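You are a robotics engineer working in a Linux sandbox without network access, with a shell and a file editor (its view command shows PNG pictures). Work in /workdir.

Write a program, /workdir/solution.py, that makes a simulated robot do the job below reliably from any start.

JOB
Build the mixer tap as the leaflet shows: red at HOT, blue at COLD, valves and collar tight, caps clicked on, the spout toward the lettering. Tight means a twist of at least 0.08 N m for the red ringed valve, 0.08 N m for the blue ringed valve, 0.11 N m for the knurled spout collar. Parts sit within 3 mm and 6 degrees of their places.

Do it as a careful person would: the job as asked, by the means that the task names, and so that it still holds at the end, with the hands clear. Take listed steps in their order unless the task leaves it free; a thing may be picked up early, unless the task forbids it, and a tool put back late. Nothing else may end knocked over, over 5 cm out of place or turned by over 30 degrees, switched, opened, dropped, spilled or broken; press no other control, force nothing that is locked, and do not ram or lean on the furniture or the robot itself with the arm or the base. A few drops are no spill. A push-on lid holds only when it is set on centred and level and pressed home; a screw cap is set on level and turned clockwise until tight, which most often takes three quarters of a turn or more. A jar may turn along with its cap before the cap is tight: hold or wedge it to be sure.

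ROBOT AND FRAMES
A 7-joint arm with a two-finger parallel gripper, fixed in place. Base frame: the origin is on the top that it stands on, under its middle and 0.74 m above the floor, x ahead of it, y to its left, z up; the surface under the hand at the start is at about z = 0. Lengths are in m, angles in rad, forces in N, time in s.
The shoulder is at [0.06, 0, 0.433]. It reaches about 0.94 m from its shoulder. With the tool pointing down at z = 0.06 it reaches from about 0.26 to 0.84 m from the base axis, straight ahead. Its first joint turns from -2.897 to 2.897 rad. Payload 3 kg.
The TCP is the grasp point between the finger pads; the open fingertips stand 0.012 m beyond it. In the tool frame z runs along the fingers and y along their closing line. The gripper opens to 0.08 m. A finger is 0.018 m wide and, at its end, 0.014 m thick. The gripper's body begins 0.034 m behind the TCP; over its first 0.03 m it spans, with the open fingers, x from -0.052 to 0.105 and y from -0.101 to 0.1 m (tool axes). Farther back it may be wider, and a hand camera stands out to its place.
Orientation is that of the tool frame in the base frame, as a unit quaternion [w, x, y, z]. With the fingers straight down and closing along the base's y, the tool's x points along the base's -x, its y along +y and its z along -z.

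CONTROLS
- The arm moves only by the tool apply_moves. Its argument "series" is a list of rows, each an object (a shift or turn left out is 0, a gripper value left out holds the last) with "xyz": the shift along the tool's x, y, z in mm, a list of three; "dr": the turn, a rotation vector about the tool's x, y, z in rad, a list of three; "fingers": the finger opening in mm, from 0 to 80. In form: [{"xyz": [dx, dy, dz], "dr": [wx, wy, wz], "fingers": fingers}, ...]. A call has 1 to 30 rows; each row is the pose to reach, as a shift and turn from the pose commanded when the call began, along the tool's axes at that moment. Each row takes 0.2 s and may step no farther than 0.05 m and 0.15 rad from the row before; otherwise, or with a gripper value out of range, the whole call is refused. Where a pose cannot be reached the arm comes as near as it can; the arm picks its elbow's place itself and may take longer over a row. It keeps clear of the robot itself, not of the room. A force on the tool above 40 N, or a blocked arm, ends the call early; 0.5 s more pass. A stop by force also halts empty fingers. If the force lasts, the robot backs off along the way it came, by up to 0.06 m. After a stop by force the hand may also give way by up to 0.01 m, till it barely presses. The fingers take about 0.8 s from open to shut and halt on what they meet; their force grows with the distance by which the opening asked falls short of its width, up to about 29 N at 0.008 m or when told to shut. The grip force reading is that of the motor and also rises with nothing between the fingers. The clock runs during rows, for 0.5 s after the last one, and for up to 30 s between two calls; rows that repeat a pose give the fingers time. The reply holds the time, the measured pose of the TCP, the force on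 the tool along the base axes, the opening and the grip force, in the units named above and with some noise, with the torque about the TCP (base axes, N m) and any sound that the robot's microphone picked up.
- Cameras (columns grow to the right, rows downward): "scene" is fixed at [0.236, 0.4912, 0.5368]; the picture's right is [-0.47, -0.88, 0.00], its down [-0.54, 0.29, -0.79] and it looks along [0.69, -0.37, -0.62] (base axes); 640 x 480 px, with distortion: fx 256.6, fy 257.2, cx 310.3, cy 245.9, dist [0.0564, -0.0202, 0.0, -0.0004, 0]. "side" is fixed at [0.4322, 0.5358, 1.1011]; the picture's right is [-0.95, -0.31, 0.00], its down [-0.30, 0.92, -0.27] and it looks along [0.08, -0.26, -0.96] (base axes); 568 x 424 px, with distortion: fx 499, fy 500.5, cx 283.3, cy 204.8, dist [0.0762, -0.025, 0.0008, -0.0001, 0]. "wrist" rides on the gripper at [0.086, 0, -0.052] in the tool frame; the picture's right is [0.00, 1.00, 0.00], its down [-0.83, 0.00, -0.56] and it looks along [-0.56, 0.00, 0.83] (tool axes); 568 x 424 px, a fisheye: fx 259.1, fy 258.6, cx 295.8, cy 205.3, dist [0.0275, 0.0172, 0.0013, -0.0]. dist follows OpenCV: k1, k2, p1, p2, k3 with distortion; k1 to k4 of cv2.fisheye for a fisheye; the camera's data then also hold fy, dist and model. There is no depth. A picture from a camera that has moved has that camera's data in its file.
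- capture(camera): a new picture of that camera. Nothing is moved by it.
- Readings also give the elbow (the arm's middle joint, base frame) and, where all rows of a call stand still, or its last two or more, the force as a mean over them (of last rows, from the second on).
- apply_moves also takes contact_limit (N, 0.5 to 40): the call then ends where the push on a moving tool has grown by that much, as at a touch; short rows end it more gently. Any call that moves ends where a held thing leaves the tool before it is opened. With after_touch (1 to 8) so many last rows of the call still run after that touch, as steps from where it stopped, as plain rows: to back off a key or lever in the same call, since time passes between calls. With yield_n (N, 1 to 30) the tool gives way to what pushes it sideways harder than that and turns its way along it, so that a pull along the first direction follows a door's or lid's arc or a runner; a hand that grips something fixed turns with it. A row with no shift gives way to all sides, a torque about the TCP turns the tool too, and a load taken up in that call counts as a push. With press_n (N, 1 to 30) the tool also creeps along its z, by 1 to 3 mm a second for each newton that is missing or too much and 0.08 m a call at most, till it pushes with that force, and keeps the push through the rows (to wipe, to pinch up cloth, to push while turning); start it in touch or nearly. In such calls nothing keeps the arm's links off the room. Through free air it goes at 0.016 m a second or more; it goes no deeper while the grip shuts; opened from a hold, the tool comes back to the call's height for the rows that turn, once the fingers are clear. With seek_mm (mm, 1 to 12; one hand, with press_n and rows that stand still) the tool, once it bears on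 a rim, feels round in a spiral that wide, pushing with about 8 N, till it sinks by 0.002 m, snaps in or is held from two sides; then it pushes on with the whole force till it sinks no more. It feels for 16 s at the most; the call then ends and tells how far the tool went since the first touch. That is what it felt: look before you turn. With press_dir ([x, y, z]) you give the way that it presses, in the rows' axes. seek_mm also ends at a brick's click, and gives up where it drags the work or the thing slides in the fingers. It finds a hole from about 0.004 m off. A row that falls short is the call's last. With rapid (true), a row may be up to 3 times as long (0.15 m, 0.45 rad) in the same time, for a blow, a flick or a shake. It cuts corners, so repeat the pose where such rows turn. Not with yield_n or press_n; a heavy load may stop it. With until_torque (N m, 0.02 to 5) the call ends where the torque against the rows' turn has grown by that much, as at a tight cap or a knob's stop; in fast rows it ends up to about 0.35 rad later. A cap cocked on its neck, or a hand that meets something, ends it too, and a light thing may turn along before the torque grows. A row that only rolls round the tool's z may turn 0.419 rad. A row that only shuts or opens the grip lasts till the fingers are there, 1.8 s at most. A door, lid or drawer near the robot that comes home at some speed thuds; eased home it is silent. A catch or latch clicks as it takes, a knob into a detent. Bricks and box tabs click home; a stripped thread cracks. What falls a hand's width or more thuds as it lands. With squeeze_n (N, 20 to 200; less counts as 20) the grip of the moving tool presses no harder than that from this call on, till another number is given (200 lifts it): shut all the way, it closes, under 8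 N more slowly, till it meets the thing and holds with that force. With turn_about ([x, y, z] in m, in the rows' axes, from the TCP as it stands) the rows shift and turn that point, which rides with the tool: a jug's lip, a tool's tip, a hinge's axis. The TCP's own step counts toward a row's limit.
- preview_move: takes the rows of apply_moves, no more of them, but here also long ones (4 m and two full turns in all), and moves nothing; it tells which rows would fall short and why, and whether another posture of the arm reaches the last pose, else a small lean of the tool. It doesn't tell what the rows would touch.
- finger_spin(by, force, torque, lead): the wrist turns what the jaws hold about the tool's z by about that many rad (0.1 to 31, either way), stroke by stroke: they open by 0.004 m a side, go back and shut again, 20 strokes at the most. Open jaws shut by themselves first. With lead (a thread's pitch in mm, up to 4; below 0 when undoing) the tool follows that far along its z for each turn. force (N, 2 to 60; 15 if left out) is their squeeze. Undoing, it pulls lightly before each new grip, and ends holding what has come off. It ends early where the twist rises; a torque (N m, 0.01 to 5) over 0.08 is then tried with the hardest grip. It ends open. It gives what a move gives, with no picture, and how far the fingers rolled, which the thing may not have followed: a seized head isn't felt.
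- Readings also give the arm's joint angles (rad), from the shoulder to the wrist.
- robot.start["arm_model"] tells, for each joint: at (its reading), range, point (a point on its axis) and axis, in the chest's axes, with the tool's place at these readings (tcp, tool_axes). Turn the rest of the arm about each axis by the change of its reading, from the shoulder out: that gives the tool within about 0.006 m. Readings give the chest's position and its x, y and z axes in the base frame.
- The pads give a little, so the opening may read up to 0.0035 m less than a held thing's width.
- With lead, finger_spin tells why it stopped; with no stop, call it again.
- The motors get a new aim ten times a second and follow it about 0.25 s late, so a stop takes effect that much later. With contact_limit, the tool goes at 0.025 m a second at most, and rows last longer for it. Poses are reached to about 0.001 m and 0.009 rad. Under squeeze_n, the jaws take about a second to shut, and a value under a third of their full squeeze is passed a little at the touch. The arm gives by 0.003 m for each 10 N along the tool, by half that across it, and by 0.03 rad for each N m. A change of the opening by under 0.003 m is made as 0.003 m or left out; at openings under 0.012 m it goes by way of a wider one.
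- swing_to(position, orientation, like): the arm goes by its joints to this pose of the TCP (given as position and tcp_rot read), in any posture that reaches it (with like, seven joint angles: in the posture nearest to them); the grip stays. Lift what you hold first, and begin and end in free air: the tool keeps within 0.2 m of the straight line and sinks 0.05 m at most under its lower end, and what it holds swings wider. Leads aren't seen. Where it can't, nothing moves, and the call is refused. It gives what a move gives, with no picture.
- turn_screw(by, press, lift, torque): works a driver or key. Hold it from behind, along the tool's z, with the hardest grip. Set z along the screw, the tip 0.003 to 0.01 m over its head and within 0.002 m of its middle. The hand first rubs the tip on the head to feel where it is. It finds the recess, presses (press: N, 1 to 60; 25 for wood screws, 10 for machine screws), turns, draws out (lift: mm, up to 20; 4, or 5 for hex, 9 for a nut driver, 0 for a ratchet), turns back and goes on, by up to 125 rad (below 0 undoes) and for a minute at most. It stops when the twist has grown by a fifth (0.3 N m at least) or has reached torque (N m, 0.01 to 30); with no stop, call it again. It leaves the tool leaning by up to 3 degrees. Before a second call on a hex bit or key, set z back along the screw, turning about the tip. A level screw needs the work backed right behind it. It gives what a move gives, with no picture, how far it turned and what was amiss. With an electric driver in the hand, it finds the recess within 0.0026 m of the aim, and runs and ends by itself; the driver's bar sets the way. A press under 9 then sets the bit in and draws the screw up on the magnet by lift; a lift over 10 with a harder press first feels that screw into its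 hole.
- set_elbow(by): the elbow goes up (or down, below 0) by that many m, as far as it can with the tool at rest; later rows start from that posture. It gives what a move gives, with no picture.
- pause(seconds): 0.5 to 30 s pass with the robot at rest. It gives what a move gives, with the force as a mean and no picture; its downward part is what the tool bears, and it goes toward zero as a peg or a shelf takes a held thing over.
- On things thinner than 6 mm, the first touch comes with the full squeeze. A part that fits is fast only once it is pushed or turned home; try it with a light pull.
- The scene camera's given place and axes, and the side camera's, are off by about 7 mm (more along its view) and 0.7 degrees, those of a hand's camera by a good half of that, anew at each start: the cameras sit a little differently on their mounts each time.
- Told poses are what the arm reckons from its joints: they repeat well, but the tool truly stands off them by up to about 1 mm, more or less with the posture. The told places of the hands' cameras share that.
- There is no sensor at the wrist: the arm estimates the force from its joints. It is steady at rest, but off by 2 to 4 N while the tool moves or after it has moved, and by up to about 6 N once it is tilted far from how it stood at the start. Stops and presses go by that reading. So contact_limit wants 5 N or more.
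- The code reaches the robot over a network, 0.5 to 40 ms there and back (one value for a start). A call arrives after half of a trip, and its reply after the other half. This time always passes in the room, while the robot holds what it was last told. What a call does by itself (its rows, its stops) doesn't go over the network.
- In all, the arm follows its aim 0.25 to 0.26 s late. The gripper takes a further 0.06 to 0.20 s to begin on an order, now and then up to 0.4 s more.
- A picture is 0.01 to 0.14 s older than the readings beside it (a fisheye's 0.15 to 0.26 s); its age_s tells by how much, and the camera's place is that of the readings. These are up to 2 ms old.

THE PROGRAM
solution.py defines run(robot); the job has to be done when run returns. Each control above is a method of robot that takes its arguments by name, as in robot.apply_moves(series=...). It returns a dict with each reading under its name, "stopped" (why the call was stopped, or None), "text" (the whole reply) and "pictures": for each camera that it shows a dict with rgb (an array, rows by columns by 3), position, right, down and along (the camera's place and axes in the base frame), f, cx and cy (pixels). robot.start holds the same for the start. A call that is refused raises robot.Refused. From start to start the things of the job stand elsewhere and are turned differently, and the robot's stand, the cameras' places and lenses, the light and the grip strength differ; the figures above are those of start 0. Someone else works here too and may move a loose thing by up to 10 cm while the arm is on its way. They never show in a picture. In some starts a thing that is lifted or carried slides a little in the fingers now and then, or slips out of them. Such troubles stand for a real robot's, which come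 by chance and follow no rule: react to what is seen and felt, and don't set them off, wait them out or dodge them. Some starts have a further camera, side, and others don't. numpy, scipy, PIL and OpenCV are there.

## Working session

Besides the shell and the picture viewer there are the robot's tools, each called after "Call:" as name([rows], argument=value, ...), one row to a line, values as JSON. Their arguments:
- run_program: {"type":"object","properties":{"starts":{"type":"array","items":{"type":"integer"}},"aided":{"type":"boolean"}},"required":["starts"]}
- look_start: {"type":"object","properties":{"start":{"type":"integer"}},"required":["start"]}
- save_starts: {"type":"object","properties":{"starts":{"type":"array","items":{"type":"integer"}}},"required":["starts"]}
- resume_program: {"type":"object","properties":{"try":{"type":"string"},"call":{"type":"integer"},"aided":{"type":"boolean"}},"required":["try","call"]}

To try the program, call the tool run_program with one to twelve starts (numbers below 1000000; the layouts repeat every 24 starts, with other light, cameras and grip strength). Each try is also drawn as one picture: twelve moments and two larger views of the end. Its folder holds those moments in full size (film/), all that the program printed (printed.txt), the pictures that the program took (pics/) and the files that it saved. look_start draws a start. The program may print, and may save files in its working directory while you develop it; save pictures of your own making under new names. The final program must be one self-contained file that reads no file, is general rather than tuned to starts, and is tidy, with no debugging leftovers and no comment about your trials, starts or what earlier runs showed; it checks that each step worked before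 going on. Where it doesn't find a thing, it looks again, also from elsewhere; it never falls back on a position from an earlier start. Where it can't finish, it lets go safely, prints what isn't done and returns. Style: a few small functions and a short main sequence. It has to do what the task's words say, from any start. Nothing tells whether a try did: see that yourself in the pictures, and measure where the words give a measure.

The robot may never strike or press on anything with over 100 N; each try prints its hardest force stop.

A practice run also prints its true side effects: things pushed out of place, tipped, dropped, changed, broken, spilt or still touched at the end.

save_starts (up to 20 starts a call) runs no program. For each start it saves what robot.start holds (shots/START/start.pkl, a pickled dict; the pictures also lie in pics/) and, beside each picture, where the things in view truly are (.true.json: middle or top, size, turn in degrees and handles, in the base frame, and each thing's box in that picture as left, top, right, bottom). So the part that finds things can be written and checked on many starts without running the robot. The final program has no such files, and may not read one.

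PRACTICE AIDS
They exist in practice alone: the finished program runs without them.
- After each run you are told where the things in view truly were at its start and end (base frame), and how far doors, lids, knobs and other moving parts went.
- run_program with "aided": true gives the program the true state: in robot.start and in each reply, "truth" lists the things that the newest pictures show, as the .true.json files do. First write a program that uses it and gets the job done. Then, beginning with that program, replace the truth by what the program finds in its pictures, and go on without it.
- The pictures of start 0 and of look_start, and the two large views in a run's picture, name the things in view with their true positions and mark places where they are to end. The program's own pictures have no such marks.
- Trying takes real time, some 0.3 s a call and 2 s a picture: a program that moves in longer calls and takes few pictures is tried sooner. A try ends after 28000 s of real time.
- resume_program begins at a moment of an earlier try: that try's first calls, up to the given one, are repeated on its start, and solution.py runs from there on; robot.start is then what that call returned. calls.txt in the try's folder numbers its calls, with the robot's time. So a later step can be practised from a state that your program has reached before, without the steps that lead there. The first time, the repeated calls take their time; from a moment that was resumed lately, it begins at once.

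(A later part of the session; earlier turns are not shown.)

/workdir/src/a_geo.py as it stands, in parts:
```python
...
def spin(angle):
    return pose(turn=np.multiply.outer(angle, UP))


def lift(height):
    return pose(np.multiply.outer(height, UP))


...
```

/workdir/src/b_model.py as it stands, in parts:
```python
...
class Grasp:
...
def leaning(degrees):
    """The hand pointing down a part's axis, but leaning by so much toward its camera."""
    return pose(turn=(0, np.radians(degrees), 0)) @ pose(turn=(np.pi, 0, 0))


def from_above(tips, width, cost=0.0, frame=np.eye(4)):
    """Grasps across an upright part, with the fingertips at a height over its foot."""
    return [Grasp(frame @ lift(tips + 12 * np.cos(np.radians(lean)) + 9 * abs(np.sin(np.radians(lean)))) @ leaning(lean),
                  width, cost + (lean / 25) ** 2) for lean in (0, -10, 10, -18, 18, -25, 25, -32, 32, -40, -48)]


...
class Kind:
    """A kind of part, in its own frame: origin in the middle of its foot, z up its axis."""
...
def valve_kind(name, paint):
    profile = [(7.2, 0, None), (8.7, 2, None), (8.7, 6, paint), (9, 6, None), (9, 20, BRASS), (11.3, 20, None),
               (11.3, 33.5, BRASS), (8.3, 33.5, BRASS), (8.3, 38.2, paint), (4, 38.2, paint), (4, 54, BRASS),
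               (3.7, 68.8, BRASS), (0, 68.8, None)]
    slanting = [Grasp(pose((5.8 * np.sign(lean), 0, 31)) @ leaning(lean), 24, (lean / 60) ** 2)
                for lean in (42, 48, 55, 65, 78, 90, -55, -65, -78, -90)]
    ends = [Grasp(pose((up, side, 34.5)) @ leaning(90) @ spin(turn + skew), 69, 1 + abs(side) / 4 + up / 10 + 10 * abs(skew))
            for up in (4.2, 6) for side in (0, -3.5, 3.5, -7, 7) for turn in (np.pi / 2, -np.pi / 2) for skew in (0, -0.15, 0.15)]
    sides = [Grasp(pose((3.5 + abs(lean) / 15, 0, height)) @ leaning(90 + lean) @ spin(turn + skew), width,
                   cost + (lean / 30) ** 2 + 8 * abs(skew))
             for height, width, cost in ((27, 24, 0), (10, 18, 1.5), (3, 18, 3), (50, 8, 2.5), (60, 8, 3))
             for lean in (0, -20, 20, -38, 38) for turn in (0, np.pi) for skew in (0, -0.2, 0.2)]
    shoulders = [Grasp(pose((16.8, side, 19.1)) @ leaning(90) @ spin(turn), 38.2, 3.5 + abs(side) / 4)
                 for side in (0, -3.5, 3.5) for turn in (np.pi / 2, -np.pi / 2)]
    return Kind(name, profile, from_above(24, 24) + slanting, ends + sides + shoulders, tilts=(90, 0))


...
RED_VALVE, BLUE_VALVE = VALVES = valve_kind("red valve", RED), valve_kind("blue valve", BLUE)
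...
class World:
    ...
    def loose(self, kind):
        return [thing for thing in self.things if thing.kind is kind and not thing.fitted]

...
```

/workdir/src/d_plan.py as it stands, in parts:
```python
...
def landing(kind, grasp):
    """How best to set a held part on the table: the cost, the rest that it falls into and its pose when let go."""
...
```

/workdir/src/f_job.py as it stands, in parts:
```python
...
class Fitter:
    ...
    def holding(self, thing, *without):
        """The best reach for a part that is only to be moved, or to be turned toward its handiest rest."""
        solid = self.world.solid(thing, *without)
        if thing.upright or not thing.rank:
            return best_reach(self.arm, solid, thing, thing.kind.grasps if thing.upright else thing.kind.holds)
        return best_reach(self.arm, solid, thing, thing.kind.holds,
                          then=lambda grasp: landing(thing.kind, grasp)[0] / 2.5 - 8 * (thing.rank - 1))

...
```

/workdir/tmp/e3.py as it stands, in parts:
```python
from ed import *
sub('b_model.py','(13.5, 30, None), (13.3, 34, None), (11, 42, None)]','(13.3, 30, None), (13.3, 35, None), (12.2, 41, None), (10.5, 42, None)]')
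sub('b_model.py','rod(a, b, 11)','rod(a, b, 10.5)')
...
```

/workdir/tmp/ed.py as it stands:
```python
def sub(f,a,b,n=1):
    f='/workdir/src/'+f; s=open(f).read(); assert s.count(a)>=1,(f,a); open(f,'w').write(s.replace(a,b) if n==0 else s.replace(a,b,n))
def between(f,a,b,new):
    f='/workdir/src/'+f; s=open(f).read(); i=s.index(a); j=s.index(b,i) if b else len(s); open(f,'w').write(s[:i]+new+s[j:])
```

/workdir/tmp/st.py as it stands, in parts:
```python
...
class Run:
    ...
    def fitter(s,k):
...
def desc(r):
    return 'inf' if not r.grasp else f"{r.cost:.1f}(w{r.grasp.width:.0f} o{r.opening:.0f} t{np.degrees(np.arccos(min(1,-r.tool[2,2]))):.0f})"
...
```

```bash
cd /workdir/tmp; cat > e6.py <<'E'
from ed import *
sub('b_model.py','''    return Kind(name, profile, from_above(24, 24) + slanting, ends + sides + shoulders, tilts=(90, 0))''','''    pinches = [Grasp(lift(height) @ leaning(90 + lean) @ spin(turn) @ lift(depth - 12), width, 6.5 - depth / 2)
               for height, width, leans in [(6, 18, (15, 30))] + [(height, 8, (-15, -30, -45)) for height in (48, 54, 60, 65)]
               for lean in leans for turn in (0, np.pi) for depth in (2.8, 5)]
    return Kind(name, profile, from_above(24, 24) + slanting, ends + sides + shoulders + pinches, tilts=(90, 0))''')
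E
python3 e6.py; time python3 t32.py | cut -c1-160;  python3 - <<'E'
from st import *
R=Run('046_start114')
for k in (12,45):
    F=R.fitter(k); t=F.world.loose(BLUE_VALVE)[0]; r=F.holding(t); print(desc(r), r.grasp and np.round(r.grasp.tool[:3,3],1), r.grasp and landing(t.kind,r.grasp)[0])
E
```

```text
0 (19,198,-139,31) 7.7(w8 o24 t13) (-37,199,-59,39) 3.8(w24 o40 t12) (-28,214,-75,31) 1.8(w24 o40 t7) (39,79,56,44) 4.2(w8 o24 t14)
2 (-11,78,149,30) inf (124,82,33,34) inf (-36,191,-129,42) 4.2(w8 o24 t3) (64,204,-100,39) 1.8(w24 o40 t19)
4 (85,198,-40,30) inf (-28,84,31,36) 5.7(w8 o24 t6) (46,87,26,34) 5.0(w8 o24 t13) (-14,194,-39,33) 6.7(w8 o24 t3)
6 (125,87,157,31) 8.0(w8 o24 t13) (64,99,-27,21) inf (55,208,-58,31) 2.5(w24 o40 t11) (67,202,-88,39) 0.6(w24 o40 t19)
8 (-91,96,-151,25) 5.7(w8 o24 t14) (-27,193,-79,45) 2.0(w24 o40 t13) (127,100,-142,28) 5.8(w8 o24 t19) (97,195,-113,44) 3.5(w24 o40 t13)
10 (-3,94,-23,23) 6.1(w8 o24 t16) (8,102,-33,23) 7.8(w8 o24 t16) (-6,194,-53,39) 3.8(w24 o40 t23) (15,92,-19,21) 7.5(w8 o24 t15)
12 (99,193,-112,45) 2.4(w24 o40 t28) (103,197,-129,37) 5.4(w24 o40 t24) (69,81,32,32) 7.8(w8 o24 t22) (66,80,122,45) 4.2(w8 o24 t11)
14 (95,85,145,40) 4.2(w8 o24 t5) (126,203,-79,39) 3.2(w24 o40 t19) (0,192,-41,37) 5.4(w8 o24 t7) (39,198,-80,42) 0.8(w24 o40 t26)
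16 (40,196,-64,41) 1.1(w24 o40 t33) (15,211,-89,33) 0.6(w24 o40 t13) (24,101,-134,31) 5.2(w8 o24 t21) (48,199,-133,32) 4.3(w24 o40 t14)
18 (-45,197,-114,40) 2.2(w24 o40 t12) (16,100,-43,31) 6.9(w8 o24 t1) (36,78,78,48) 1.9(w24 o40 t15) (103,195,-97,45) 1.9(w24 o40 t13)
20 (-63,78,67,45) 4.1(w8 o24 t0) (5,192,-64,45) 4.2(w8 o24 t0) (-9,81,145,36) 5.8(w8 o24 t6) (-17,86,157,30) 10.0(w8 o24 t28)
22 (-92,101,66,34) 4.7(w8 o24 t33) (-6,83,39,40) 4.2(w8 o24 t5) (-0,79,64,45) 3.4(w24 o40 t13) (92,196,-49,37) inf
inf 5 >12 5 of 48
5.5(w8 o24 t15) [ 4.9  0.  69.9] 1.0
6.4(w8 o24 t16) [ 6.5  0.  71.5] 0.0438600281082806
real	0m13.935s
user	0m15.791s
sys	0m0.607s
```

```bash
cd /workdir && cat src/build.sh && wc src/*.py && cat src/a_geo.py src/b_model.py
```

```text
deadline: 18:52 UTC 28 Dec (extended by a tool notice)
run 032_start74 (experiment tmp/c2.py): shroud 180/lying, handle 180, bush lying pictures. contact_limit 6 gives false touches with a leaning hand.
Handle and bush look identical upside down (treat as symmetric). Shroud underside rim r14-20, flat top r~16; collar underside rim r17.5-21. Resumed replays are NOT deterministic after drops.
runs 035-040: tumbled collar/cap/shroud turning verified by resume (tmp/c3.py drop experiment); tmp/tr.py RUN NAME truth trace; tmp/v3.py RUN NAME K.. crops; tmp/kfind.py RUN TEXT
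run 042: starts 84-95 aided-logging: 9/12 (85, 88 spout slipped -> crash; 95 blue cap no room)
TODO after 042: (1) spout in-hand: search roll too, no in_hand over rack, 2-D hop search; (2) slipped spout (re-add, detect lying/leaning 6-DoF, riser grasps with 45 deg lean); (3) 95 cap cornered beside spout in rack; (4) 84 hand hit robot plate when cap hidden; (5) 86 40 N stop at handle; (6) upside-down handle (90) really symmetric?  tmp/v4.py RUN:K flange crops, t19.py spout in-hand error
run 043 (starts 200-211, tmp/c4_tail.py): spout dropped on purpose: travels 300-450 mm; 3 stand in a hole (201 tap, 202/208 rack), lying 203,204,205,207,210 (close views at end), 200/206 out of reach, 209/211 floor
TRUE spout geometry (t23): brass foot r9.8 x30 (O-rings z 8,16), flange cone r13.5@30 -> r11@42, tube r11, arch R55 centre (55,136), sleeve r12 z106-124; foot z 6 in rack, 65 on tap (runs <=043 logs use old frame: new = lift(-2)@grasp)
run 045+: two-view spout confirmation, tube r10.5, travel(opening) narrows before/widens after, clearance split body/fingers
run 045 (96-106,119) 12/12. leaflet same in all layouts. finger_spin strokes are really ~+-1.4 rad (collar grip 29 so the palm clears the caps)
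#!/bin/bash
cd /workdir/src
case $1 in
 aided) cat a_geo.py b_model.py c_arm.py d_plan.py x_aided.py f_job.py x_rec.py > ../solution.py;;
 dev) cat a_geo.py b_model.py c_arm.py d_plan.py e_pic.py e_see.py e_eyes.py f_job.py x_rec.py > ../solution.py;;
 final) cat a_geo.py b_model.py c_arm.py d_plan.py e_pic.py e_see.py e_eyes.py f_job.py | grep -v 'print("DBG' > ../solution.py;;
esac
python3 -m py_compile ../solution.py && wc -l ../solution.py
   160    820   6118 src/a_geo.py
   230   1784  12179 src/b_model.py
   251   1598  13762 src/c_arm.py
   139   1112   8267 src/d_plan.py
   188   1189  10689 src/e_eyes.py
   179   1208   9644 src/e_pic.py
   249   1909  14780 src/e_see.py
   394   2179  20429 src/f_job.py
    54    236   3597 src/x_aided.py
    19     57   1059 src/x_collect.py
    35    150   2651 src/x_rec.py
  1898  12242 103175 total
"""Builds the mixer tap. Lengths are in mm and angles in rad; poses are 4x4 matrices."""
import contextlib
import functools
import itertools
from dataclasses import dataclass, field, replace

import cv2
import numpy as np
from numpy.linalg import inv, norm
from scipy.spatial.transform import Rotation


class Trouble(Exception):
    """A step did not go as it should; it may be tried again."""


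class Slipped(Trouble):
    """The held thing is gone from the fingers."""


SETBACKS = Trouble, ValueError, cv2.error         # the last two come of pictures that show too little to reckon with


# ---------------------------------------------------------------- poses and solids

UP = np.array([0.0, 0.0, 1.0])


def pose(shift=(0, 0, 0), turn=(0, 0, 0)):
    """Poses from shifts and rotation vectors, one or many."""
    shift, turn = np.broadcast_arrays(np.array(shift, float), np.array(turn, float))
    frame = np.tile(np.eye(4), shift.shape[:-1] + (1, 1))
    frame[..., :3, :3] = Rotation.from_rotvec(np.array(turn).reshape(-1, 3)).as_matrix().reshape(shift.shape + (3,))
    frame[..., :3, 3] = shift
    return frame


def spin(angle):
    return pose(turn=np.multiply.outer(angle, UP))


def lift(height):
    return pose(np.multiply.outer(height, UP))


def spins(count):
    return spin(np.arange(count) * 2 * np.pi / count)


def turn_of(frame):
    return Rotation.from_matrix(frame[..., :3, :3]).as_rotvec()


def apply(frame, points):
    return points @ np.swapaxes(frame[..., :3, :3], -1, -2) + frame[..., None, :3, 3]


def pointing(origin, z, x=(0.02, 0.01, 1)):
    """The pose at origin with its z along z and its x as near to x as can be."""
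    z = np.array(z) / norm(z)
    y = np.cross(z, x) / norm(np.cross(z, x))
    return np.vstack([np.column_stack([np.cross(y, z), y, z, origin]), [0, 0, 0, 1]])


def grid(*axes):
    return np.array(list(itertools.product(*axes)), float)


def box(x0, x1, y0, y1, z0, z1):
    """A solid is a list of pieces: (pose of the middle, half sizes, round about z)."""
    low, high = np.array([x0, y0, z0], float), np.array([x1, y1, z1], float)
    return [(pose((low + high) / 2), abs(high - low) / 2, False)]


def rod(start, end, radius):
    start, end = np.array(start, float), np.array(end, float)
    return [(pointing((start + end) / 2, end - start), np.array([radius, radius, norm(end - start) / 2]), True)]


def drum(radius, z0, z1, x=0, y=0):
    return rod((x, y, z0), (x, y, z1), radius)


def moved(frame, solid):
    return [(frame @ middle, half, is_round) for middle, half, is_round in solid]


def distance(solid, points, far=40.0):
    """Signed distance of points from a solid, cut off at far."""
    flat = points.reshape(-1, 3).T.astype(np.float32)
    least = np.full(flat.shape[1], far, np.float32)
    for middle, half, is_round in solid:
        reach = abs(middle[:3, :3]) @ half + far
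        near = np.flatnonzero(flat[2] < middle[2, 3] + reach[2])
        for axis in (0, 1):
            near = near[abs(flat[axis, near] - np.float32(middle[axis, 3])) < reach[axis]]
        local = middle[:3, :3].T @ (flat[:, near] - middle[:3, 3:])
        out = abs(local) - half[:, None]
        if is_round:
            out = np.array([np.hypot(local[0], local[1]) - half[0], out[2]])
        least[near] = np.minimum(least[near], norm(np.maximum(out, 0), axis=0) + np.minimum(out.max(0), 0))
    return least.reshape(points.shape[:-1])


def hidden(solid, points, eye):
    """Which points a solid hides from an eye."""
    covered = np.zeros(len(points), bool)
    low, high = np.minimum(points.min(0), eye), np.maximum(points.max(0), eye)
    for middle, half, is_round in solid:
        if (abs(np.clip(middle[:3, 3], low, high) - middle[:3, 3]) > abs(middle[:3, :3]) @ half).any():
            continue
        start = (points - middle[:3, 3]) @ middle[:3, :3]
        step = (eye - points) @ middle[:3, :3] + 1e-9
        size = half - 0.3
        enter, leave = np.sort([(-size - start) / step, (size - start) / step], axis=0)
        if is_round:
            run = (step[:, :2] ** 2).sum(1)
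            mid = -(start * step)[:, :2].sum(1) / run
            chord = np.sqrt(np.maximum(mid ** 2 - ((start[:, :2] ** 2).sum(1) - size[0] ** 2) / run, 0))
            enter[:, 0], leave[:, 0] = mid - chord, mid + chord
        covered |= np.maximum(enter.max(1), 0) < np.minimum(leave.min(1), 1)
    return covered


def skin(solid, spacing):
    """Points spread over a solid's surface."""
    points = []
    for middle, half, is_round in solid:
        cube = grid(*[np.linspace(-1, 1, int(np.ceil(2 * size / spacing)) + 1) for size in half])
        cube = cube[abs(cube).max(1) > 0.999]
        if is_round:
            cube[:, :2] *= (abs(cube[:, :2]).max(1) / (norm(cube[:, :2], axis=1) + 1e-9))[:, None]
        points.append(apply(middle, cube * half))
    return np.vstack(points)


def circle(radius, height, x=0, y=0):
    """Lines are drawn as marks: a point and a second one just beside it along the line."""
    angle = np.linspace(0, 2 * np.pi, int(10 + 2 * radius), endpoint=False)[:, None] + [0, 0.01]
    return np.stack([x + radius * np.cos(angle), y + radius * np.sin(angle), height + 0 * angle], axis=-1)


def stroke(start, end, spacing=2.5):
    count = int(norm(np.subtract(end, start)) / spacing) + 1
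    share = (np.arange(count)[:, None] + [0.5, 0.55]) / count
    return np.array(start) + share[..., None] * np.subtract(end, start)


def rectangle(x0, x1, y0, y1, height):
    corners = [(x0, y0, height), (x1, y0, height), (x1, y1, height), (x0, y1, height)]
    return np.vstack([stroke(corners[k - 1], corners[k], 6) for k in range(4)])


def flanks(r0, z0, r1, z1, eye):
    """The two lines in which an eye sees the sides of a cone about z end."""
    grazing = (r0 + (r1 - r0) * (eye[2] - z0) / (z1 - z0)) / (np.hypot(*eye[:2]) + 1e-9)
    if abs(grazing) >= 1:
        return np.empty((0, 2, 3))
    angles = np.arctan2(eye[1], eye[0]) + np.array([-1, 1]) * np.arccos(grazing)
    return np.vstack([stroke((r0 * c, r0 * s, z0), (r1 * c, r1 * s, z1)) for c, s in zip(np.cos(angles), np.sin(angles))])


# ---------------------------------------------------------------- what the things are like

# The hand, in the tool frame. A finger is given from the face of its pad.
FINGER = box(-9, 9, 0, 14, -8, 12) + box(-10, 10, 2, 21, -18, -8) + box(-10.5, 10.5, 4, 26, -34, -18)
PALM = (box(-21, 21, -101, 101, -46, -34) + box(-32, 32, -102, 102, -105, -46) + box(-52, -30, -16, 16, -84, -44)
        + box(-36, 36, -94, -45, -150, -105) + box(-8, 8, 45, 100, -122, -105))
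CAMERA_CASE = box(69, 106, -17, 17, -86, -47) + box(30, 70, -12, 12, -105, -70)
CAMERA = pointing((86, 0, -52), (-0.5618, 0, 0.8272), (0, 1, 0))

# The robot's own foot, plate, column and pole, in the base frame.
STAND = (drum(120, 0, 72) + box(-201, 151, -131, 221, 72, 101) + drum(90, 100, 520, x=60)
         + drum(40, 100, 900, x=-170, y=180))

# The tap's frame: origin on the table under the middle port, x from HOT to COLD, y away from the lettering.
PLATE_TOP, RACK_TOP, PORT_TOP, NECK_TOP = 28.0, 36.0, 74.0, 78.6
HOT, COLD = -90.0, 90.0
DOTS = np.array([(-114, -48, PLATE_TOP), (66, -48, PLATE_TOP)])
RACK_HOLES = np.array([(-40, 135, 16), (30, 135, 16)])
SPOUT_HOLE, SPOUT_SEAT = (160, 135, 6), (0, 0, 65)
FIXTURE = (box(-160, 160, -70, 70, 0, PLATE_TOP) + box(-115, 115, -23, 23, PLATE_TOP, 50)
           + drum(20, 50, PORT_TOP, HOT) + drum(20, 50, PORT_TOP, COLD) + drum(16, 50, NECK_TOP)
           + box(-70, 190, 110, 160, 0, RACK_TOP) + box(-182, 182, -11, 11, 0, 4) + box(-92, 212, 124, 146, 0, 4))
FIXTURE_LINES = np.vstack([rectangle(-160, 160, -70, 70, PLATE_TOP), rectangle(-70, 190, 110, 160, RACK_TOP),
                           circle(12.8, NECK_TOP), circle(16, NECK_TOP)]
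                          + [circle(11, z, x, y) for x, y, z in DOTS]
                          + [circle(9.5, RACK_TOP, x, y) for x, y, _ in RACK_HOLES]
                          + [circle(radius, PORT_TOP, x) for radius in (10.6, 20) for x in (HOT, COLD)])
WALL = box(-900, 900, 440, 600, 0, 1200)

# The leaflet's frame: origin under the middle of its front edge, y backward.
LEAFLET_LEAN = pose(turn=(-0.468, 0, 0))
LEAFLET = moved(LEAFLET_LEAN, box(-212, 212, 0, 30, 0, 300)) + box(-212, 212, 100, 195, 0, 190)

GREEN, PLAIN, RED, BLUE, BRASS = range(5)


@dataclass(eq=False)
class Grasp:
    tool: np.ndarray              # the tool's pose in the part's frame
    width: float
    cost: float = 0.0


def leaning(degrees):
    """The hand pointing down a part's axis, but leaning by so much toward its camera."""
    return pose(turn=(0, np.radians(degrees), 0)) @ pose(turn=(np.pi, 0, 0))


def from_above(tips, width, cost=0.0, frame=np.eye(4)):
    """Grasps across an upright part, with the fingertips at a height over its foot."""
    return [Grasp(frame @ lift(tips + 12 * np.cos(np.radians(lean)) + 9 * abs(np.sin(np.radians(lean)))) @ leaning(lean),
                  width, cost + (lean / 25) ** 2) for lean in (0, -10, 10, -18, 18, -25, 25, -32, 32, -40, -48)]


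def turning_holds(width, *heights):
    """Grasps for a round part that has tumbled; the slanting ones let it be given a quarter turn to another rest."""
    return [Grasp(lift(height) @ leaning(lean) @ pose((side, 0, -back)), width, abs(side) / 5 + back / 8)
            for height in heights for lean in (36, 40, 45, -58, -62, 90, -90, 126, 130, 135, -148, -152, 180)
            for side in (0, -4, 4) for back in (3, 6, 8.5)]


@dataclass(eq=False)
class Kind:
    """A kind of part, in its own frame: origin in the middle of its foot, z up its axis."""
    name: str
    profile: list                 # out over the foot, up and in over the top: (radius, height, paint up to here)
    grasps: list                  # those with which it can be fitted
    holds: list = field(default_factory=list)     # further ones that only serve to move it
    tubes: list = field(default_factory=list)
    symmetry: int = 24
    chrome: bool = False
    tilts: tuple = (0, 90, 180)   # in degrees, at which it may rest on a level top, the handiest first

    def __post_init__(self):
        self.bands = [(*a[:2], *b) for a, b in zip(self.profile, self.profile[1:])]
        self.solid = sum((drum(min(r0, r1), z0, z1) for r0, z0, r1, z1, _ in self.bands if z1 > z0 + 1), self.tubes)
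        self.points = skin(self.solid, 7)
        self.height = self.points[:, 2].max()
        slopes = np.array([np.arctan2(z1 - z0, r1 - r0) for r0, z0, r1, z1, _ in self.bands])
        creases = np.concatenate([[True], abs(np.diff(slopes)) > 0.5, [True]])
        self.rings = np.vstack([circle(r, z) for (r, z, _), crease in zip(self.profile, creases) if crease and r > 0])
        patches = [(circle((r0 + r1) / 2, (z0 + z1) / 2)[::2, 0], slope, paint)
                   for (r0, z0, r1, z1, paint), slope in zip(self.bands, slopes) if paint is not None]
        self.dabs = np.vstack([points for points, _, _ in patches])
        self.normals = np.vstack([points * [1, 1, 0] / np.hypot(*points[0, :2]) * np.sin(slope) - UP * np.cos(slope)
                                  for points, slope, _ in patches])
        self.paints = np.concatenate([[paint] * len(points) for points, _, paint in patches])

    def resting(self, tilt):
        """The part's pose when it touches a level top at a tilt, with its middle over the origin and its x upward."""
        place = pose(turn=(0, -np.radians(tilt), 0)) @ lift(-self.height / 2)
        return lift(-apply(place, self.points)[:, 2].min()) @ place

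    def lines(self, eye):
        """The marks of the edges that the part may show to an eye."""
        marks = [self.rings] + [flanks(r0, z0, r1, z1, eye) for r0, z0, r1, z1, _ in self.bands if z1 > z0 + 0.4]
        for middle, (radius, _, half), _ in self.tubes:
            marks.append(apply(middle, flanks(radius, -half, radius, half, apply(inv(middle), eye[None])[0])))
        return np.vstack(marks)


def valve_kind(name, paint):
    profile = [(7.2, 0, None), (8.7, 2, None), (8.7, 6, paint), (9, 6, None), (9, 20, BRASS), (11.3, 20, None),
               (11.3, 33.5, BRASS), (8.3, 33.5, BRASS), (8.3, 38.2, paint), (4, 38.2, paint), (4, 54, BRASS),
               (3.7, 68.8, BRASS), (0, 68.8, None)]
    slanting = [Grasp(pose((5.8 * np.sign(lean), 0, 31)) @ leaning(lean), 24, (lean / 60) ** 2)
                for lean in (42, 48, 55, 65, 78, 90, -55, -65, -78, -90)]
    ends = [Grasp(pose((up, side, 34.5)) @ leaning(90) @ spin(turn + skew), 69, 1 + abs(side) / 4 + up / 10 + 10 * abs(skew))
            for up in (4.2, 6) for side in (0, -3.5, 3.5, -7, 7) for turn in (np.pi / 2, -np.pi / 2) for skew in (0, -0.15, 0.15)]
    sides = [Grasp(pose((3.5 + abs(lean) / 15, 0, height)) @ leaning(90 + lean) @ spin(turn + skew), width,
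                   cost + (lean / 30) ** 2 + 8 * abs(skew))
             for height, width, cost in ((27, 24, 0), (10, 18, 1.5), (3, 18, 3), (50, 8, 2.5), (60, 8, 3))
             for lean in (0, -20, 20, -38, 38) for turn in (0, np.pi) for skew in (0, -0.2, 0.2)]
    shoulders = [Grasp(pose((16.8, side, 19.1)) @ leaning(90) @ spin(turn), 38.2, 3.5 + abs(side) / 4)
                 for side in (0, -3.5, 3.5) for turn in (np.pi / 2, -np.pi / 2)]
    pinches = [Grasp(lift(height) @ leaning(90 + lean) @ spin(turn) @ lift(depth - 12), width, 6.5 - depth / 2)
               for height, width, leans in [(6, 18, (15, 30))] + [(height, 8, (-15, -30, -45)) for height in (48, 54, 60, 65)]
               for lean in leans for turn in (0, np.pi) for depth in (2.8, 5)]
    return Kind(name, profile, from_above(24, 24) + slanting, ends + sides + shoulders + pinches, tilts=(90, 0))


def cap_kind(name, paint):
    return Kind(name, [(4.3, 0, None), (10.5, 0, paint), (10.5, 11.5, paint), (6, 13.5, paint), (0, 14, paint)],
                from_above(2.3, 21) + from_above(4.5, 21, 0.5), turning_holds(21, 6, 8))


SPOUT_PATH = [(0, 0, 42)] + [(55 + 55 * np.cos(a), 0, 136 + 55 * np.sin(a)) for a in np.linspace(np.pi, 0, 13)] + [(110, 0, 124)]


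def spout_kind():
    profile = [(8.3, 0, None), (9.8, 2, None), (9.8, 30, BRASS), (13.3, 30, None), (13.3, 35, None), (12.2, 41, None), (10.5, 42, None)]
    arch = [from_above(177, 22, frame=pose((38, 0, 0), turn * UP)) for turn in (np.pi, 0)]
    riser = [Grasp(lift(height) @ spin(side + roll) @ pose((5.5, 0, 0)) @ leaning(lean), 22, 3 + abs(height - 125) / 8 + 3 * abs(roll))
             for height in (125, 117, 133) for side in (np.pi / 2, -np.pi / 2) for roll in (0, -0.3, 0.3) for lean in (56, 66, 78, 90)]
    return Kind("spout", profile, arch[0] + riser, arch[0] + arch[1], symmetry=1,
                tubes=sum((rod(a, b, 10.5) for a, b in zip(SPOUT_PATH, SPOUT_PATH[1:])), drum(12, 106, 124, 110)))


def handle_kind():
    arm = rod((12.5, 0, 9), (21, 0, 9), 3.3) + rod((21.5, 0, 9), (27.2, 0, 9), 5.2)
    diagonal = spin(np.pi / 4)
    return Kind("handle", [(12.5, 0, None), (12.5, 18, None), (5.7, 18, PLAIN)],
                from_above(2.5, 29, 0, diagonal) + from_above(5, 29, 0.5, diagonal) + from_above(4, 57, 2),
                tubes=sum((moved(quarter, arm) for quarter in spins(4)), []), symmetry=4, chrome=True, tilts=(0,))


RED_VALVE, BLUE_VALVE = VALVES = valve_kind("red valve", RED), valve_kind("blue valve", BLUE)
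RED_CAP, BLUE_CAP = CAPS = cap_kind("red cap", RED), cap_kind("blue cap", BLUE)
HANDLE, SPOUT = handle_kind(), spout_kind()
SHROUD = Kind("shroud", [(14, 0, None), (20, 0, PLAIN), (20, 20, PLAIN), (18.3, 22.4, None), (15.5, 23.8, None), (4.5, 24, PLAIN)],
              from_above(4.5, 40), turning_holds(40, 9, 13), chrome=True)
BUSH = Kind("bush", [(10.3, 0, None), (12.2, 0, PLAIN), (12.2, 40, PLAIN), (10.3, 40, PLAIN)],
            from_above(31.5, 25), turning_holds(25, 22, 30), tilts=(0, 90))
COLLAR = Kind("collar", [(17.5, 0, None), (21, 0, PLAIN), (21, 23, PLAIN), (17, 27, PLAIN), (11.5, 27, PLAIN)],
              from_above(10, 42), turning_holds(42, 10, 15), chrome=True)
PAINTED = {RED: (RED_VALVE, RED_CAP), BLUE: (BLUE_VALVE, BLUE_CAP), PLAIN: (SHROUD, HANDLE, COLLAR, BUSH)}
PAIRS = SHROUD, HANDLE
SPOUT_SAG = lift(20) @ pose(turn=(0, 0.07, 0)) @ lift(-20)        # it leans by its weight, within the play of its seat


@dataclass(eq=False)
class Thing:
    kind: Kind
    pose: np.ndarray
    fitted: bool = False
    score: float = 0.0            # how well it matched the pictures
    marks: int = 100              # how many of its edges' marks they showed

    @property
    def merit(self):
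        """What counts among rival readings: one that explains more is better, and chrome never matches as well."""
        return self.score * (self.marks / 100) ** 0.1 * (1.1 if self.kind.chrome else 1)

    @property
    def lies(self):
        return abs(self.pose[2, 2]) < 0.97

    @property
    def upright(self):
        return self.pose[2, 2] > 0.97

    @property
    def rank(self):
        """Which of its kind's rests it is in."""
        return np.argmin(abs(np.cos(np.radians(self.kind.tilts)) - self.pose[2, 2]))

    @property
    def solid(self):
        return moved(self.pose, self.kind.solid)

    @property
    def points(self):
        return apply(self.pose, self.kind.points)

    @property
    def middle(self):
        return self.points.mean(0)


def shifted(kind, old, new):
    """How far a part has moved, its turn about its axis aside."""
    return norm(apply(old - new, np.outer([0, kind.height], UP)), axis=1).max()


class World:
    """What is known of the room."""

    def __init__(self):
        self.tap = self.leaflet = None
        self.things = []
        self.upset = set()        # the kinds of part that may have tumbled

    def furniture(self):
        solid = list(STAND)
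        if self.tap is not None:
            solid += moved(self.tap, FIXTURE + WALL)
        if self.leaflet is not None:
            solid += moved(self.leaflet, LEAFLET)
        return solid

    def solid(self, *without):
        return sum((thing.solid for thing in self.things if thing not in without), self.furniture())

    def loose(self, kind):
        return [thing for thing in self.things if thing.kind is kind and not thing.fitted]

    def forget(self, kind):
        self.things = [thing for thing in self.things if thing not in self.loose(kind)]
```

```bash
cd /workdir && cat src/c_arm.py
```

```text
# ---------------------------------------------------------------- the arm

FINGER_POINTS, PALM_POINTS = skin(FINGER, 7), skin(PALM + CAMERA_CASE, 15)
# The wrist and the forearm as balls: on the tool's axis (z, radius), and from the wrist joint on
# (share of the way to the elbow, offset along that joint's axis, radius).
WRIST_BALLS = np.array([(-135, 50), (-185, 58), (-240, 60)])
FOREARM_BALLS = np.array([(0, 0, 66), (0, 85, 58), (0.25, 75, 52), (0.5, 30, 62), (0.75, 0, 65)])


def finger_points(opening):
    """Points on both fingers, for one opening or many."""
    one = FINGER_POINTS + np.multiply.outer(opening, [0, 0.5, 0])[..., None, :]
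    return np.concatenate([one, one * [1, -1, 1]], axis=-2)


def gap(solid, points):
    """Least distance of each set of points from a solid and from the table."""
    return np.minimum(distance(solid, points, 22), points[..., 2]).min(-1)


def tightness(gaps, wanted):
    """The cost of keeping less of a gap than is wanted."""
    return np.where(gaps > 0.4, 4 * np.maximum(1 - gaps / wanted, 0) ** 2, np.inf)


class Arm:
    """The robot's moves, with a model of its joints to tell what it can reach."""

    def __init__(self, robot):
        self.robot = robot
        model = robot.start["arm_model"]
        chest = pose(1000 * np.array(robot.start["chest position"]))
        chest[:3, :3] = np.transpose(robot.start["chest axes"])
        self.zero = np.array(model["at"])
        self.points = apply(chest, 1000 * np.array(model["point"]))
        self.axes = np.array(model["axis"]) @ chest[:3, :3].T
        self.rest = chest @ pointing(1000 * np.array(model["tcp"]), model["tool_axes"][2], model["tool_axes"][0])
        self.low, self.high = np.array(model["range"]).T
        self.low[3], self.high[5] = 0.6, 2.3
        self.held = self.grasp = self.held_width = None
        self.heard = ""
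        self.note(robot.start)

    def note(self, reply):
        """Take in a reply's readings, and notice when a held thing is gone."""
        w, x, y, z = reply["tcp_rot"]
        self.tool = pose(1000 * np.array(reply["position"]), Rotation.from_quat([x, y, z, w]).as_rotvec())
        self.joints = np.array(reply["joint angles"])
        self.width = 1000 * reply["width"]
        self.heard += reply.get("heard") or ""
        if self.held and (self.width < self.held_width - 6 or "left the tool" in (reply["stopped"] or "")):
            lost, self.held = self.held, None
            raise Slipped(f"the {lost.kind.name} slipped out of the fingers")
        return reply

    def do(self, control, **arguments):
        try:
            return self.note(getattr(self.robot, control)(**arguments))
        except self.robot.Refused as refusal:
            raise Trouble(f"the robot refused a move ({refusal})") from refusal

    @property
    def load(self):
        """The pose of the held thing."""
        return self.tool @ inv(self.grasp)

    def chain(self, joints):
        """The tool's poses, and a point and the direction of each axis, for many postures."""
        frame, points, axes = np.tile(np.eye(4), (len(joints), 1, 1)), [], []
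        for point, axis, angle in zip(self.points, self.axes, (joints - self.zero).T):
            points.append(frame[:, :3, :3] @ point + frame[:, :3, 3])
            axes.append(frame[:, :3, :3] @ axis)
            step = pose(turn=np.outer(angle, axis))
            step[:, :3, 3] = point - step[:, :3, :3] @ point
            frame = frame @ step
        return frame @ self.rest, np.stack(points, 1), np.stack(axes, 1)

    def postures(self, goals, seed=None):
        """Elbow-up postures for many tool poses, and how strained each is (infinite if out of reach)."""
        joints = np.tile([0, 0.4, 0, 1.8, 0, 0.9, 0] if seed is None else seed, (len(goals), 1))
        if seed is None:
            wrist = goals[:, :3, 3] - 200 * goals[:, :3, 2] - self.points[0]
            joints[:, 0] = np.arctan2(wrist[:, 1], wrist[:, 0])
            tools = self.chain(joints)[0]
            roll = inv(tools) @ goals
            joints[:, 6] = np.arctan2(roll[:, 1, 0] - roll[:, 0, 1], roll[:, 0, 0] + roll[:, 1, 1])
        for round_ in range(24):
            tools, points, axes = self.chain(joints)
            error = np.hstack([(goals - tools)[:, :3, 3] / 300, turn_of(goals @ inv(tools))])
            jacobian = np.concatenate([np.cross(axes, tools[:, None, :3, 3] - points) / 300, axes], axis=2)
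            relax = np.array([0, 0, 1, 0, 0.6, 0, 0]) * (0.05 * 0.6 ** max(round_ - 8, 0) if seed is None else 0)
            stiffness = jacobian @ jacobian.transpose(0, 2, 1) + np.diag(relax + 0.004)
            step = np.linalg.solve(stiffness, jacobian @ error[..., None] - (relax * joints)[..., None])[..., 0]
            joints += step / np.maximum(abs(step).max(1, keepdims=True) / 0.4, 1)
            joints[:, :6] = np.clip(joints[:, :6], self.low[:6], self.high[:6])
        middle = (self.low[6] + self.high[6]) / 2
        joints[:, 6] = (joints[:, 6] - middle + np.pi) % (2 * np.pi) - np.pi + middle
        margin = np.minimum(joints - self.low, self.high - joints)
        strain = (np.maximum(1 - margin / 0.35, 0) ** 2).sum(1) * 3 + 0.3 * (joints[:, [2, 4]] ** 2).sum(1)
        return joints, np.where((norm(error, axis=1) < 0.004) & (margin.min(1) > 0.06), strain, np.inf)

    def body_gap(self, solid, tools, joints):
        """How far the palm, wrist and forearm keep from a solid, at tool poses near those of some postures."""
        posed, points, axes = self.chain(joints)
        forearm = points[:, 4:5] + FOREARM_BALLS[:, :2] @ np.stack([points[:, 3] - points[:, 4], axes[:, 5]], axis=1)
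        balls = np.concatenate([apply(tools, np.outer(WRIST_BALLS[:, 0], UP)), forearm + (tools - posed)[:, None, :3, 3]], axis=1)
        links = (np.minimum(distance(solid, balls, 100), balls[..., 2]) - [*WRIST_BALLS[:, 1], *FOREARM_BALLS[:, 2]]).min(1)
        return np.minimum(links, gap(solid, apply(tools, PALM_POINTS)))

    def costs(self, solid, tools, opening):
        """How awkward it is to stand at each of some tool poses (infinite where it can't be done)."""
        costs = tightness(distance(solid, apply(tools, finger_points(opening)), 6).min(1), 6)
        free = np.isfinite(costs)
        free[free] = gap(solid, apply(tools[free], PALM_POINTS[::4])) > 0.4
        costs[~free] = np.inf
        if free.any():
            joints, strain = self.postures(tools[free])
            costs[free] += strain + tightness(self.body_gap(solid, tools[free], joints), 12) + 0.05 * abs(joints - self.joints).max(1)
        return costs

    def follow(self, goals, **options):
        """Move through tool poses that lie close together; the reply of the last call."""
        for first in range(0, len(goals), 30):
            steps = inv(self.tool) @ goals[first:first + 30]
            rows = [{"xyz": step[:3, 3].tolist(), "dr": turn_of(step).tolist()} for step in steps]
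            reply = self.do("apply_moves", series=rows, **options)
            if any(word in (reply["stopped"] or "") for word in ("passed its limit", "blocked")):
                raise Trouble("the hand met something")
            if reply["stopped"] or norm((self.tool - goals[first:first + 30][-1])[:3, 3]) > 8:
                break
        return reply

    def line(self, goal, stride=30, **options):
        """Move straight to a tool pose."""
        step = inv(self.tool) @ goal
        count = int(max(norm(step[:3, 3]) / stride, norm(turn_of(step)) / 0.12)) + 1
        share = np.arange(1, count + 1)[:, None] / count
        return self.follow(self.tool @ pose(share * step[:3, 3], share * turn_of(step)), **options)

    def settle(self, goal, point=(0, 0, 0), within=0.4):
        """Correct the tool's pose till a point that rides with it is where it should be."""
        for _ in range(8):
            if norm(apply(self.tool - goal, np.array([point]))[0, :2]) < within and self.is_at(goal, 1, 0.015):
                break
            if self.line(goal, contact_limit=12)["stopped"]:
                break

    def lower(self, depth, stride=30):
        """Go down by a depth or till something bears the hand; a first touch may be a false one."""
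        goal = lift(-depth) @ self.tool
        for _ in range(2):
            if not self.line(goal, stride, contact_limit=6)["stopped"] or self.tool[2, 3] < goal[2, 3] + 3:
                break

    def is_at(self, goal, shift=6, turn=0.06):
        step = inv(self.tool) @ goal
        return norm(step[:3, 3]) < shift and norm(turn_of(step)) < turn

    def wait(self, seconds=0.5):
        return self.do("pause", seconds=seconds)

    def fingers(self, opening):
        return self.do("apply_moves", series=[{"fingers": float(np.clip(opening, 0, 80))}] * 2)

    def clearance(self, solid, knots):
        """The postures along a way, how far body and fingers keep off a solid, and how much of that is to spare."""
        points = finger_points(self.width)
        if self.held:
            points = np.vstack([points, apply(inv(self.grasp), self.held.kind.points)])
        knots = np.clip(knots, self.low - 0.2, self.high)
        path = np.vstack([np.linspace(a, b, int(abs(b - a).max() / 0.02) + 2) for a, b in zip(knots, knots[1:])])
        tools = self.chain(path)[0]
        gaps = np.column_stack([self.body_gap(solid, tools, path), gap(solid, apply(tools, points))])
        wanted = 20
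        for end in (0, -1):
            away = norm((tools - tools[end])[:, :3, 3], axis=1, keepdims=True)
            wanted = np.minimum(wanted, gaps[end] - 1.5 + 0.1 * away + np.clip(-gaps[end], 0, away / 2))
        return path, gaps, (gaps - wanted).min()

    def way_up(self, solid, tool, joints, height):
        """Postures that lead from a tool pose up to a height: straight, backward or by a step aside."""
        options = []
        for shift in [np.zeros(3), -70 * tool[:3, 2], *apply(spins(8), np.array([[60.0, 0, 0]]))[:, 0]]:
            out = pose(shift) @ tool
            knots = [joints, *self.postures(np.array([out, lift(max(height - out[2, 3], 0)) @ out]), joints)[0]]
            options.append((self.clearance(solid, knots)[2], knots))
            if options[-1][0] >= 0:
                break
        return max(options, key=lambda option: option[0])[1]

    def route(self, solid, goal):
        """The postures along the lowest way to a goal that keeps clear of a solid."""
        end, options = self.postures(goal[None])[0][0], []
        for rise in (0, 35, 70, 110, 160, 220, 290):
            height = min(self.tool[2, 3], goal[2, 3]) + rise
            knots = self.way_up(solid, self.tool, self.joints, height) + self.way_up(solid, goal, end, height)[::-1]
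            path, gaps, spare = self.clearance(solid, knots)
            if (gaps > gaps[[0, -1]].min(0, initial=5) - 2).all():
                options.append((spare, path))
                if spare >= 0:
                    break
        if not options:
            raise Trouble("there is no free way for the hand")
        return max(options, key=lambda option: option[0])[1]

    def pass_through(self, postures, goal):
        """Move the tool along the way that it takes in some postures, and on to a goal."""
        tools = self.chain(postures)[0]
        steps = inv(tools[:-1]) @ tools[1:]
        effort = np.cumsum(np.maximum(norm(steps[:, :3, 3], axis=1) / 24, norm(turn_of(steps), axis=1) / 0.1))
        self.follow(np.concatenate([tools[1:][np.diff(effort.astype(int), prepend=0) > 0], [goal]]))

    def travel(self, solid, goal, opening=None):
        """Move through free air to a tool pose; the fingers narrow to an opening before that, or widen to it after."""
        if opening is not None and opening < self.width - 1:
            self.fingers(opening)
        for attempt in range(3):
            if attempt or abs(self.joints[2]) > 1.5:
                self.unwind(solid)
            self.pass_through(self.route(solid, goal), goal)
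            if self.is_at(goal):
                if opening is not None and abs(opening - self.width) > 1:
                    self.fingers(opening)
                return self.raise_elbow()
            print("DBG travel short", attempt, np.round(inv(self.tool) @ goal, 2)[:3, 3], np.round(self.joints, 2))
        raise Trouble("the arm did not get where it was sent")

    def raise_elbow(self):
        """Bring the elbow up to where the planned postures have it, if it has wandered off."""
        now, planned = self.chain(np.array([self.joints, self.postures(self.tool[None])[0][0]]))[1][:, 3]
        if planned[2] > now[2] + 15 and norm(planned - now) > 90:
            self.do("set_elbow", by=(planned[2] - now[2]) / 1000)
            print("DBG elbow", round(norm(planned - now)), round(norm(planned - self.chain(self.joints[None])[1][0, 3])))

    def unwind(self, solid):
        """Rise well clear of everything and take a relaxed posture there."""
        print("DBG unwind", np.round(self.joints, 2))
        way = self.clearance(solid, self.way_up(solid, self.tool, self.joints, 340))[0]
        self.pass_through(way, self.chain(way[-1:])[0][0])
        joints = np.array([np.arctan2(*(self.tool[:3, 3] - self.points[0])[1::-1]), 0, 0, 2.3, 0, np.pi - 2.3, -0.8])
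        home = self.chain(joints[None])[0][0]
        x, y, z, w = Rotation.from_matrix(home[:3, :3]).as_quat()
        for _ in range(2):
            with contextlib.suppress(self.robot.Refused):
                return self.note(self.robot.swing_to(position=(home[:3, 3] / 1000).tolist(), orientation=[w, x, y, z],
                                                     like=joints.tolist()))
            print("DBG swing refused", np.round(self.joints, 2))
            self.line(home)
            self.do("set_elbow", by=0.2)
```

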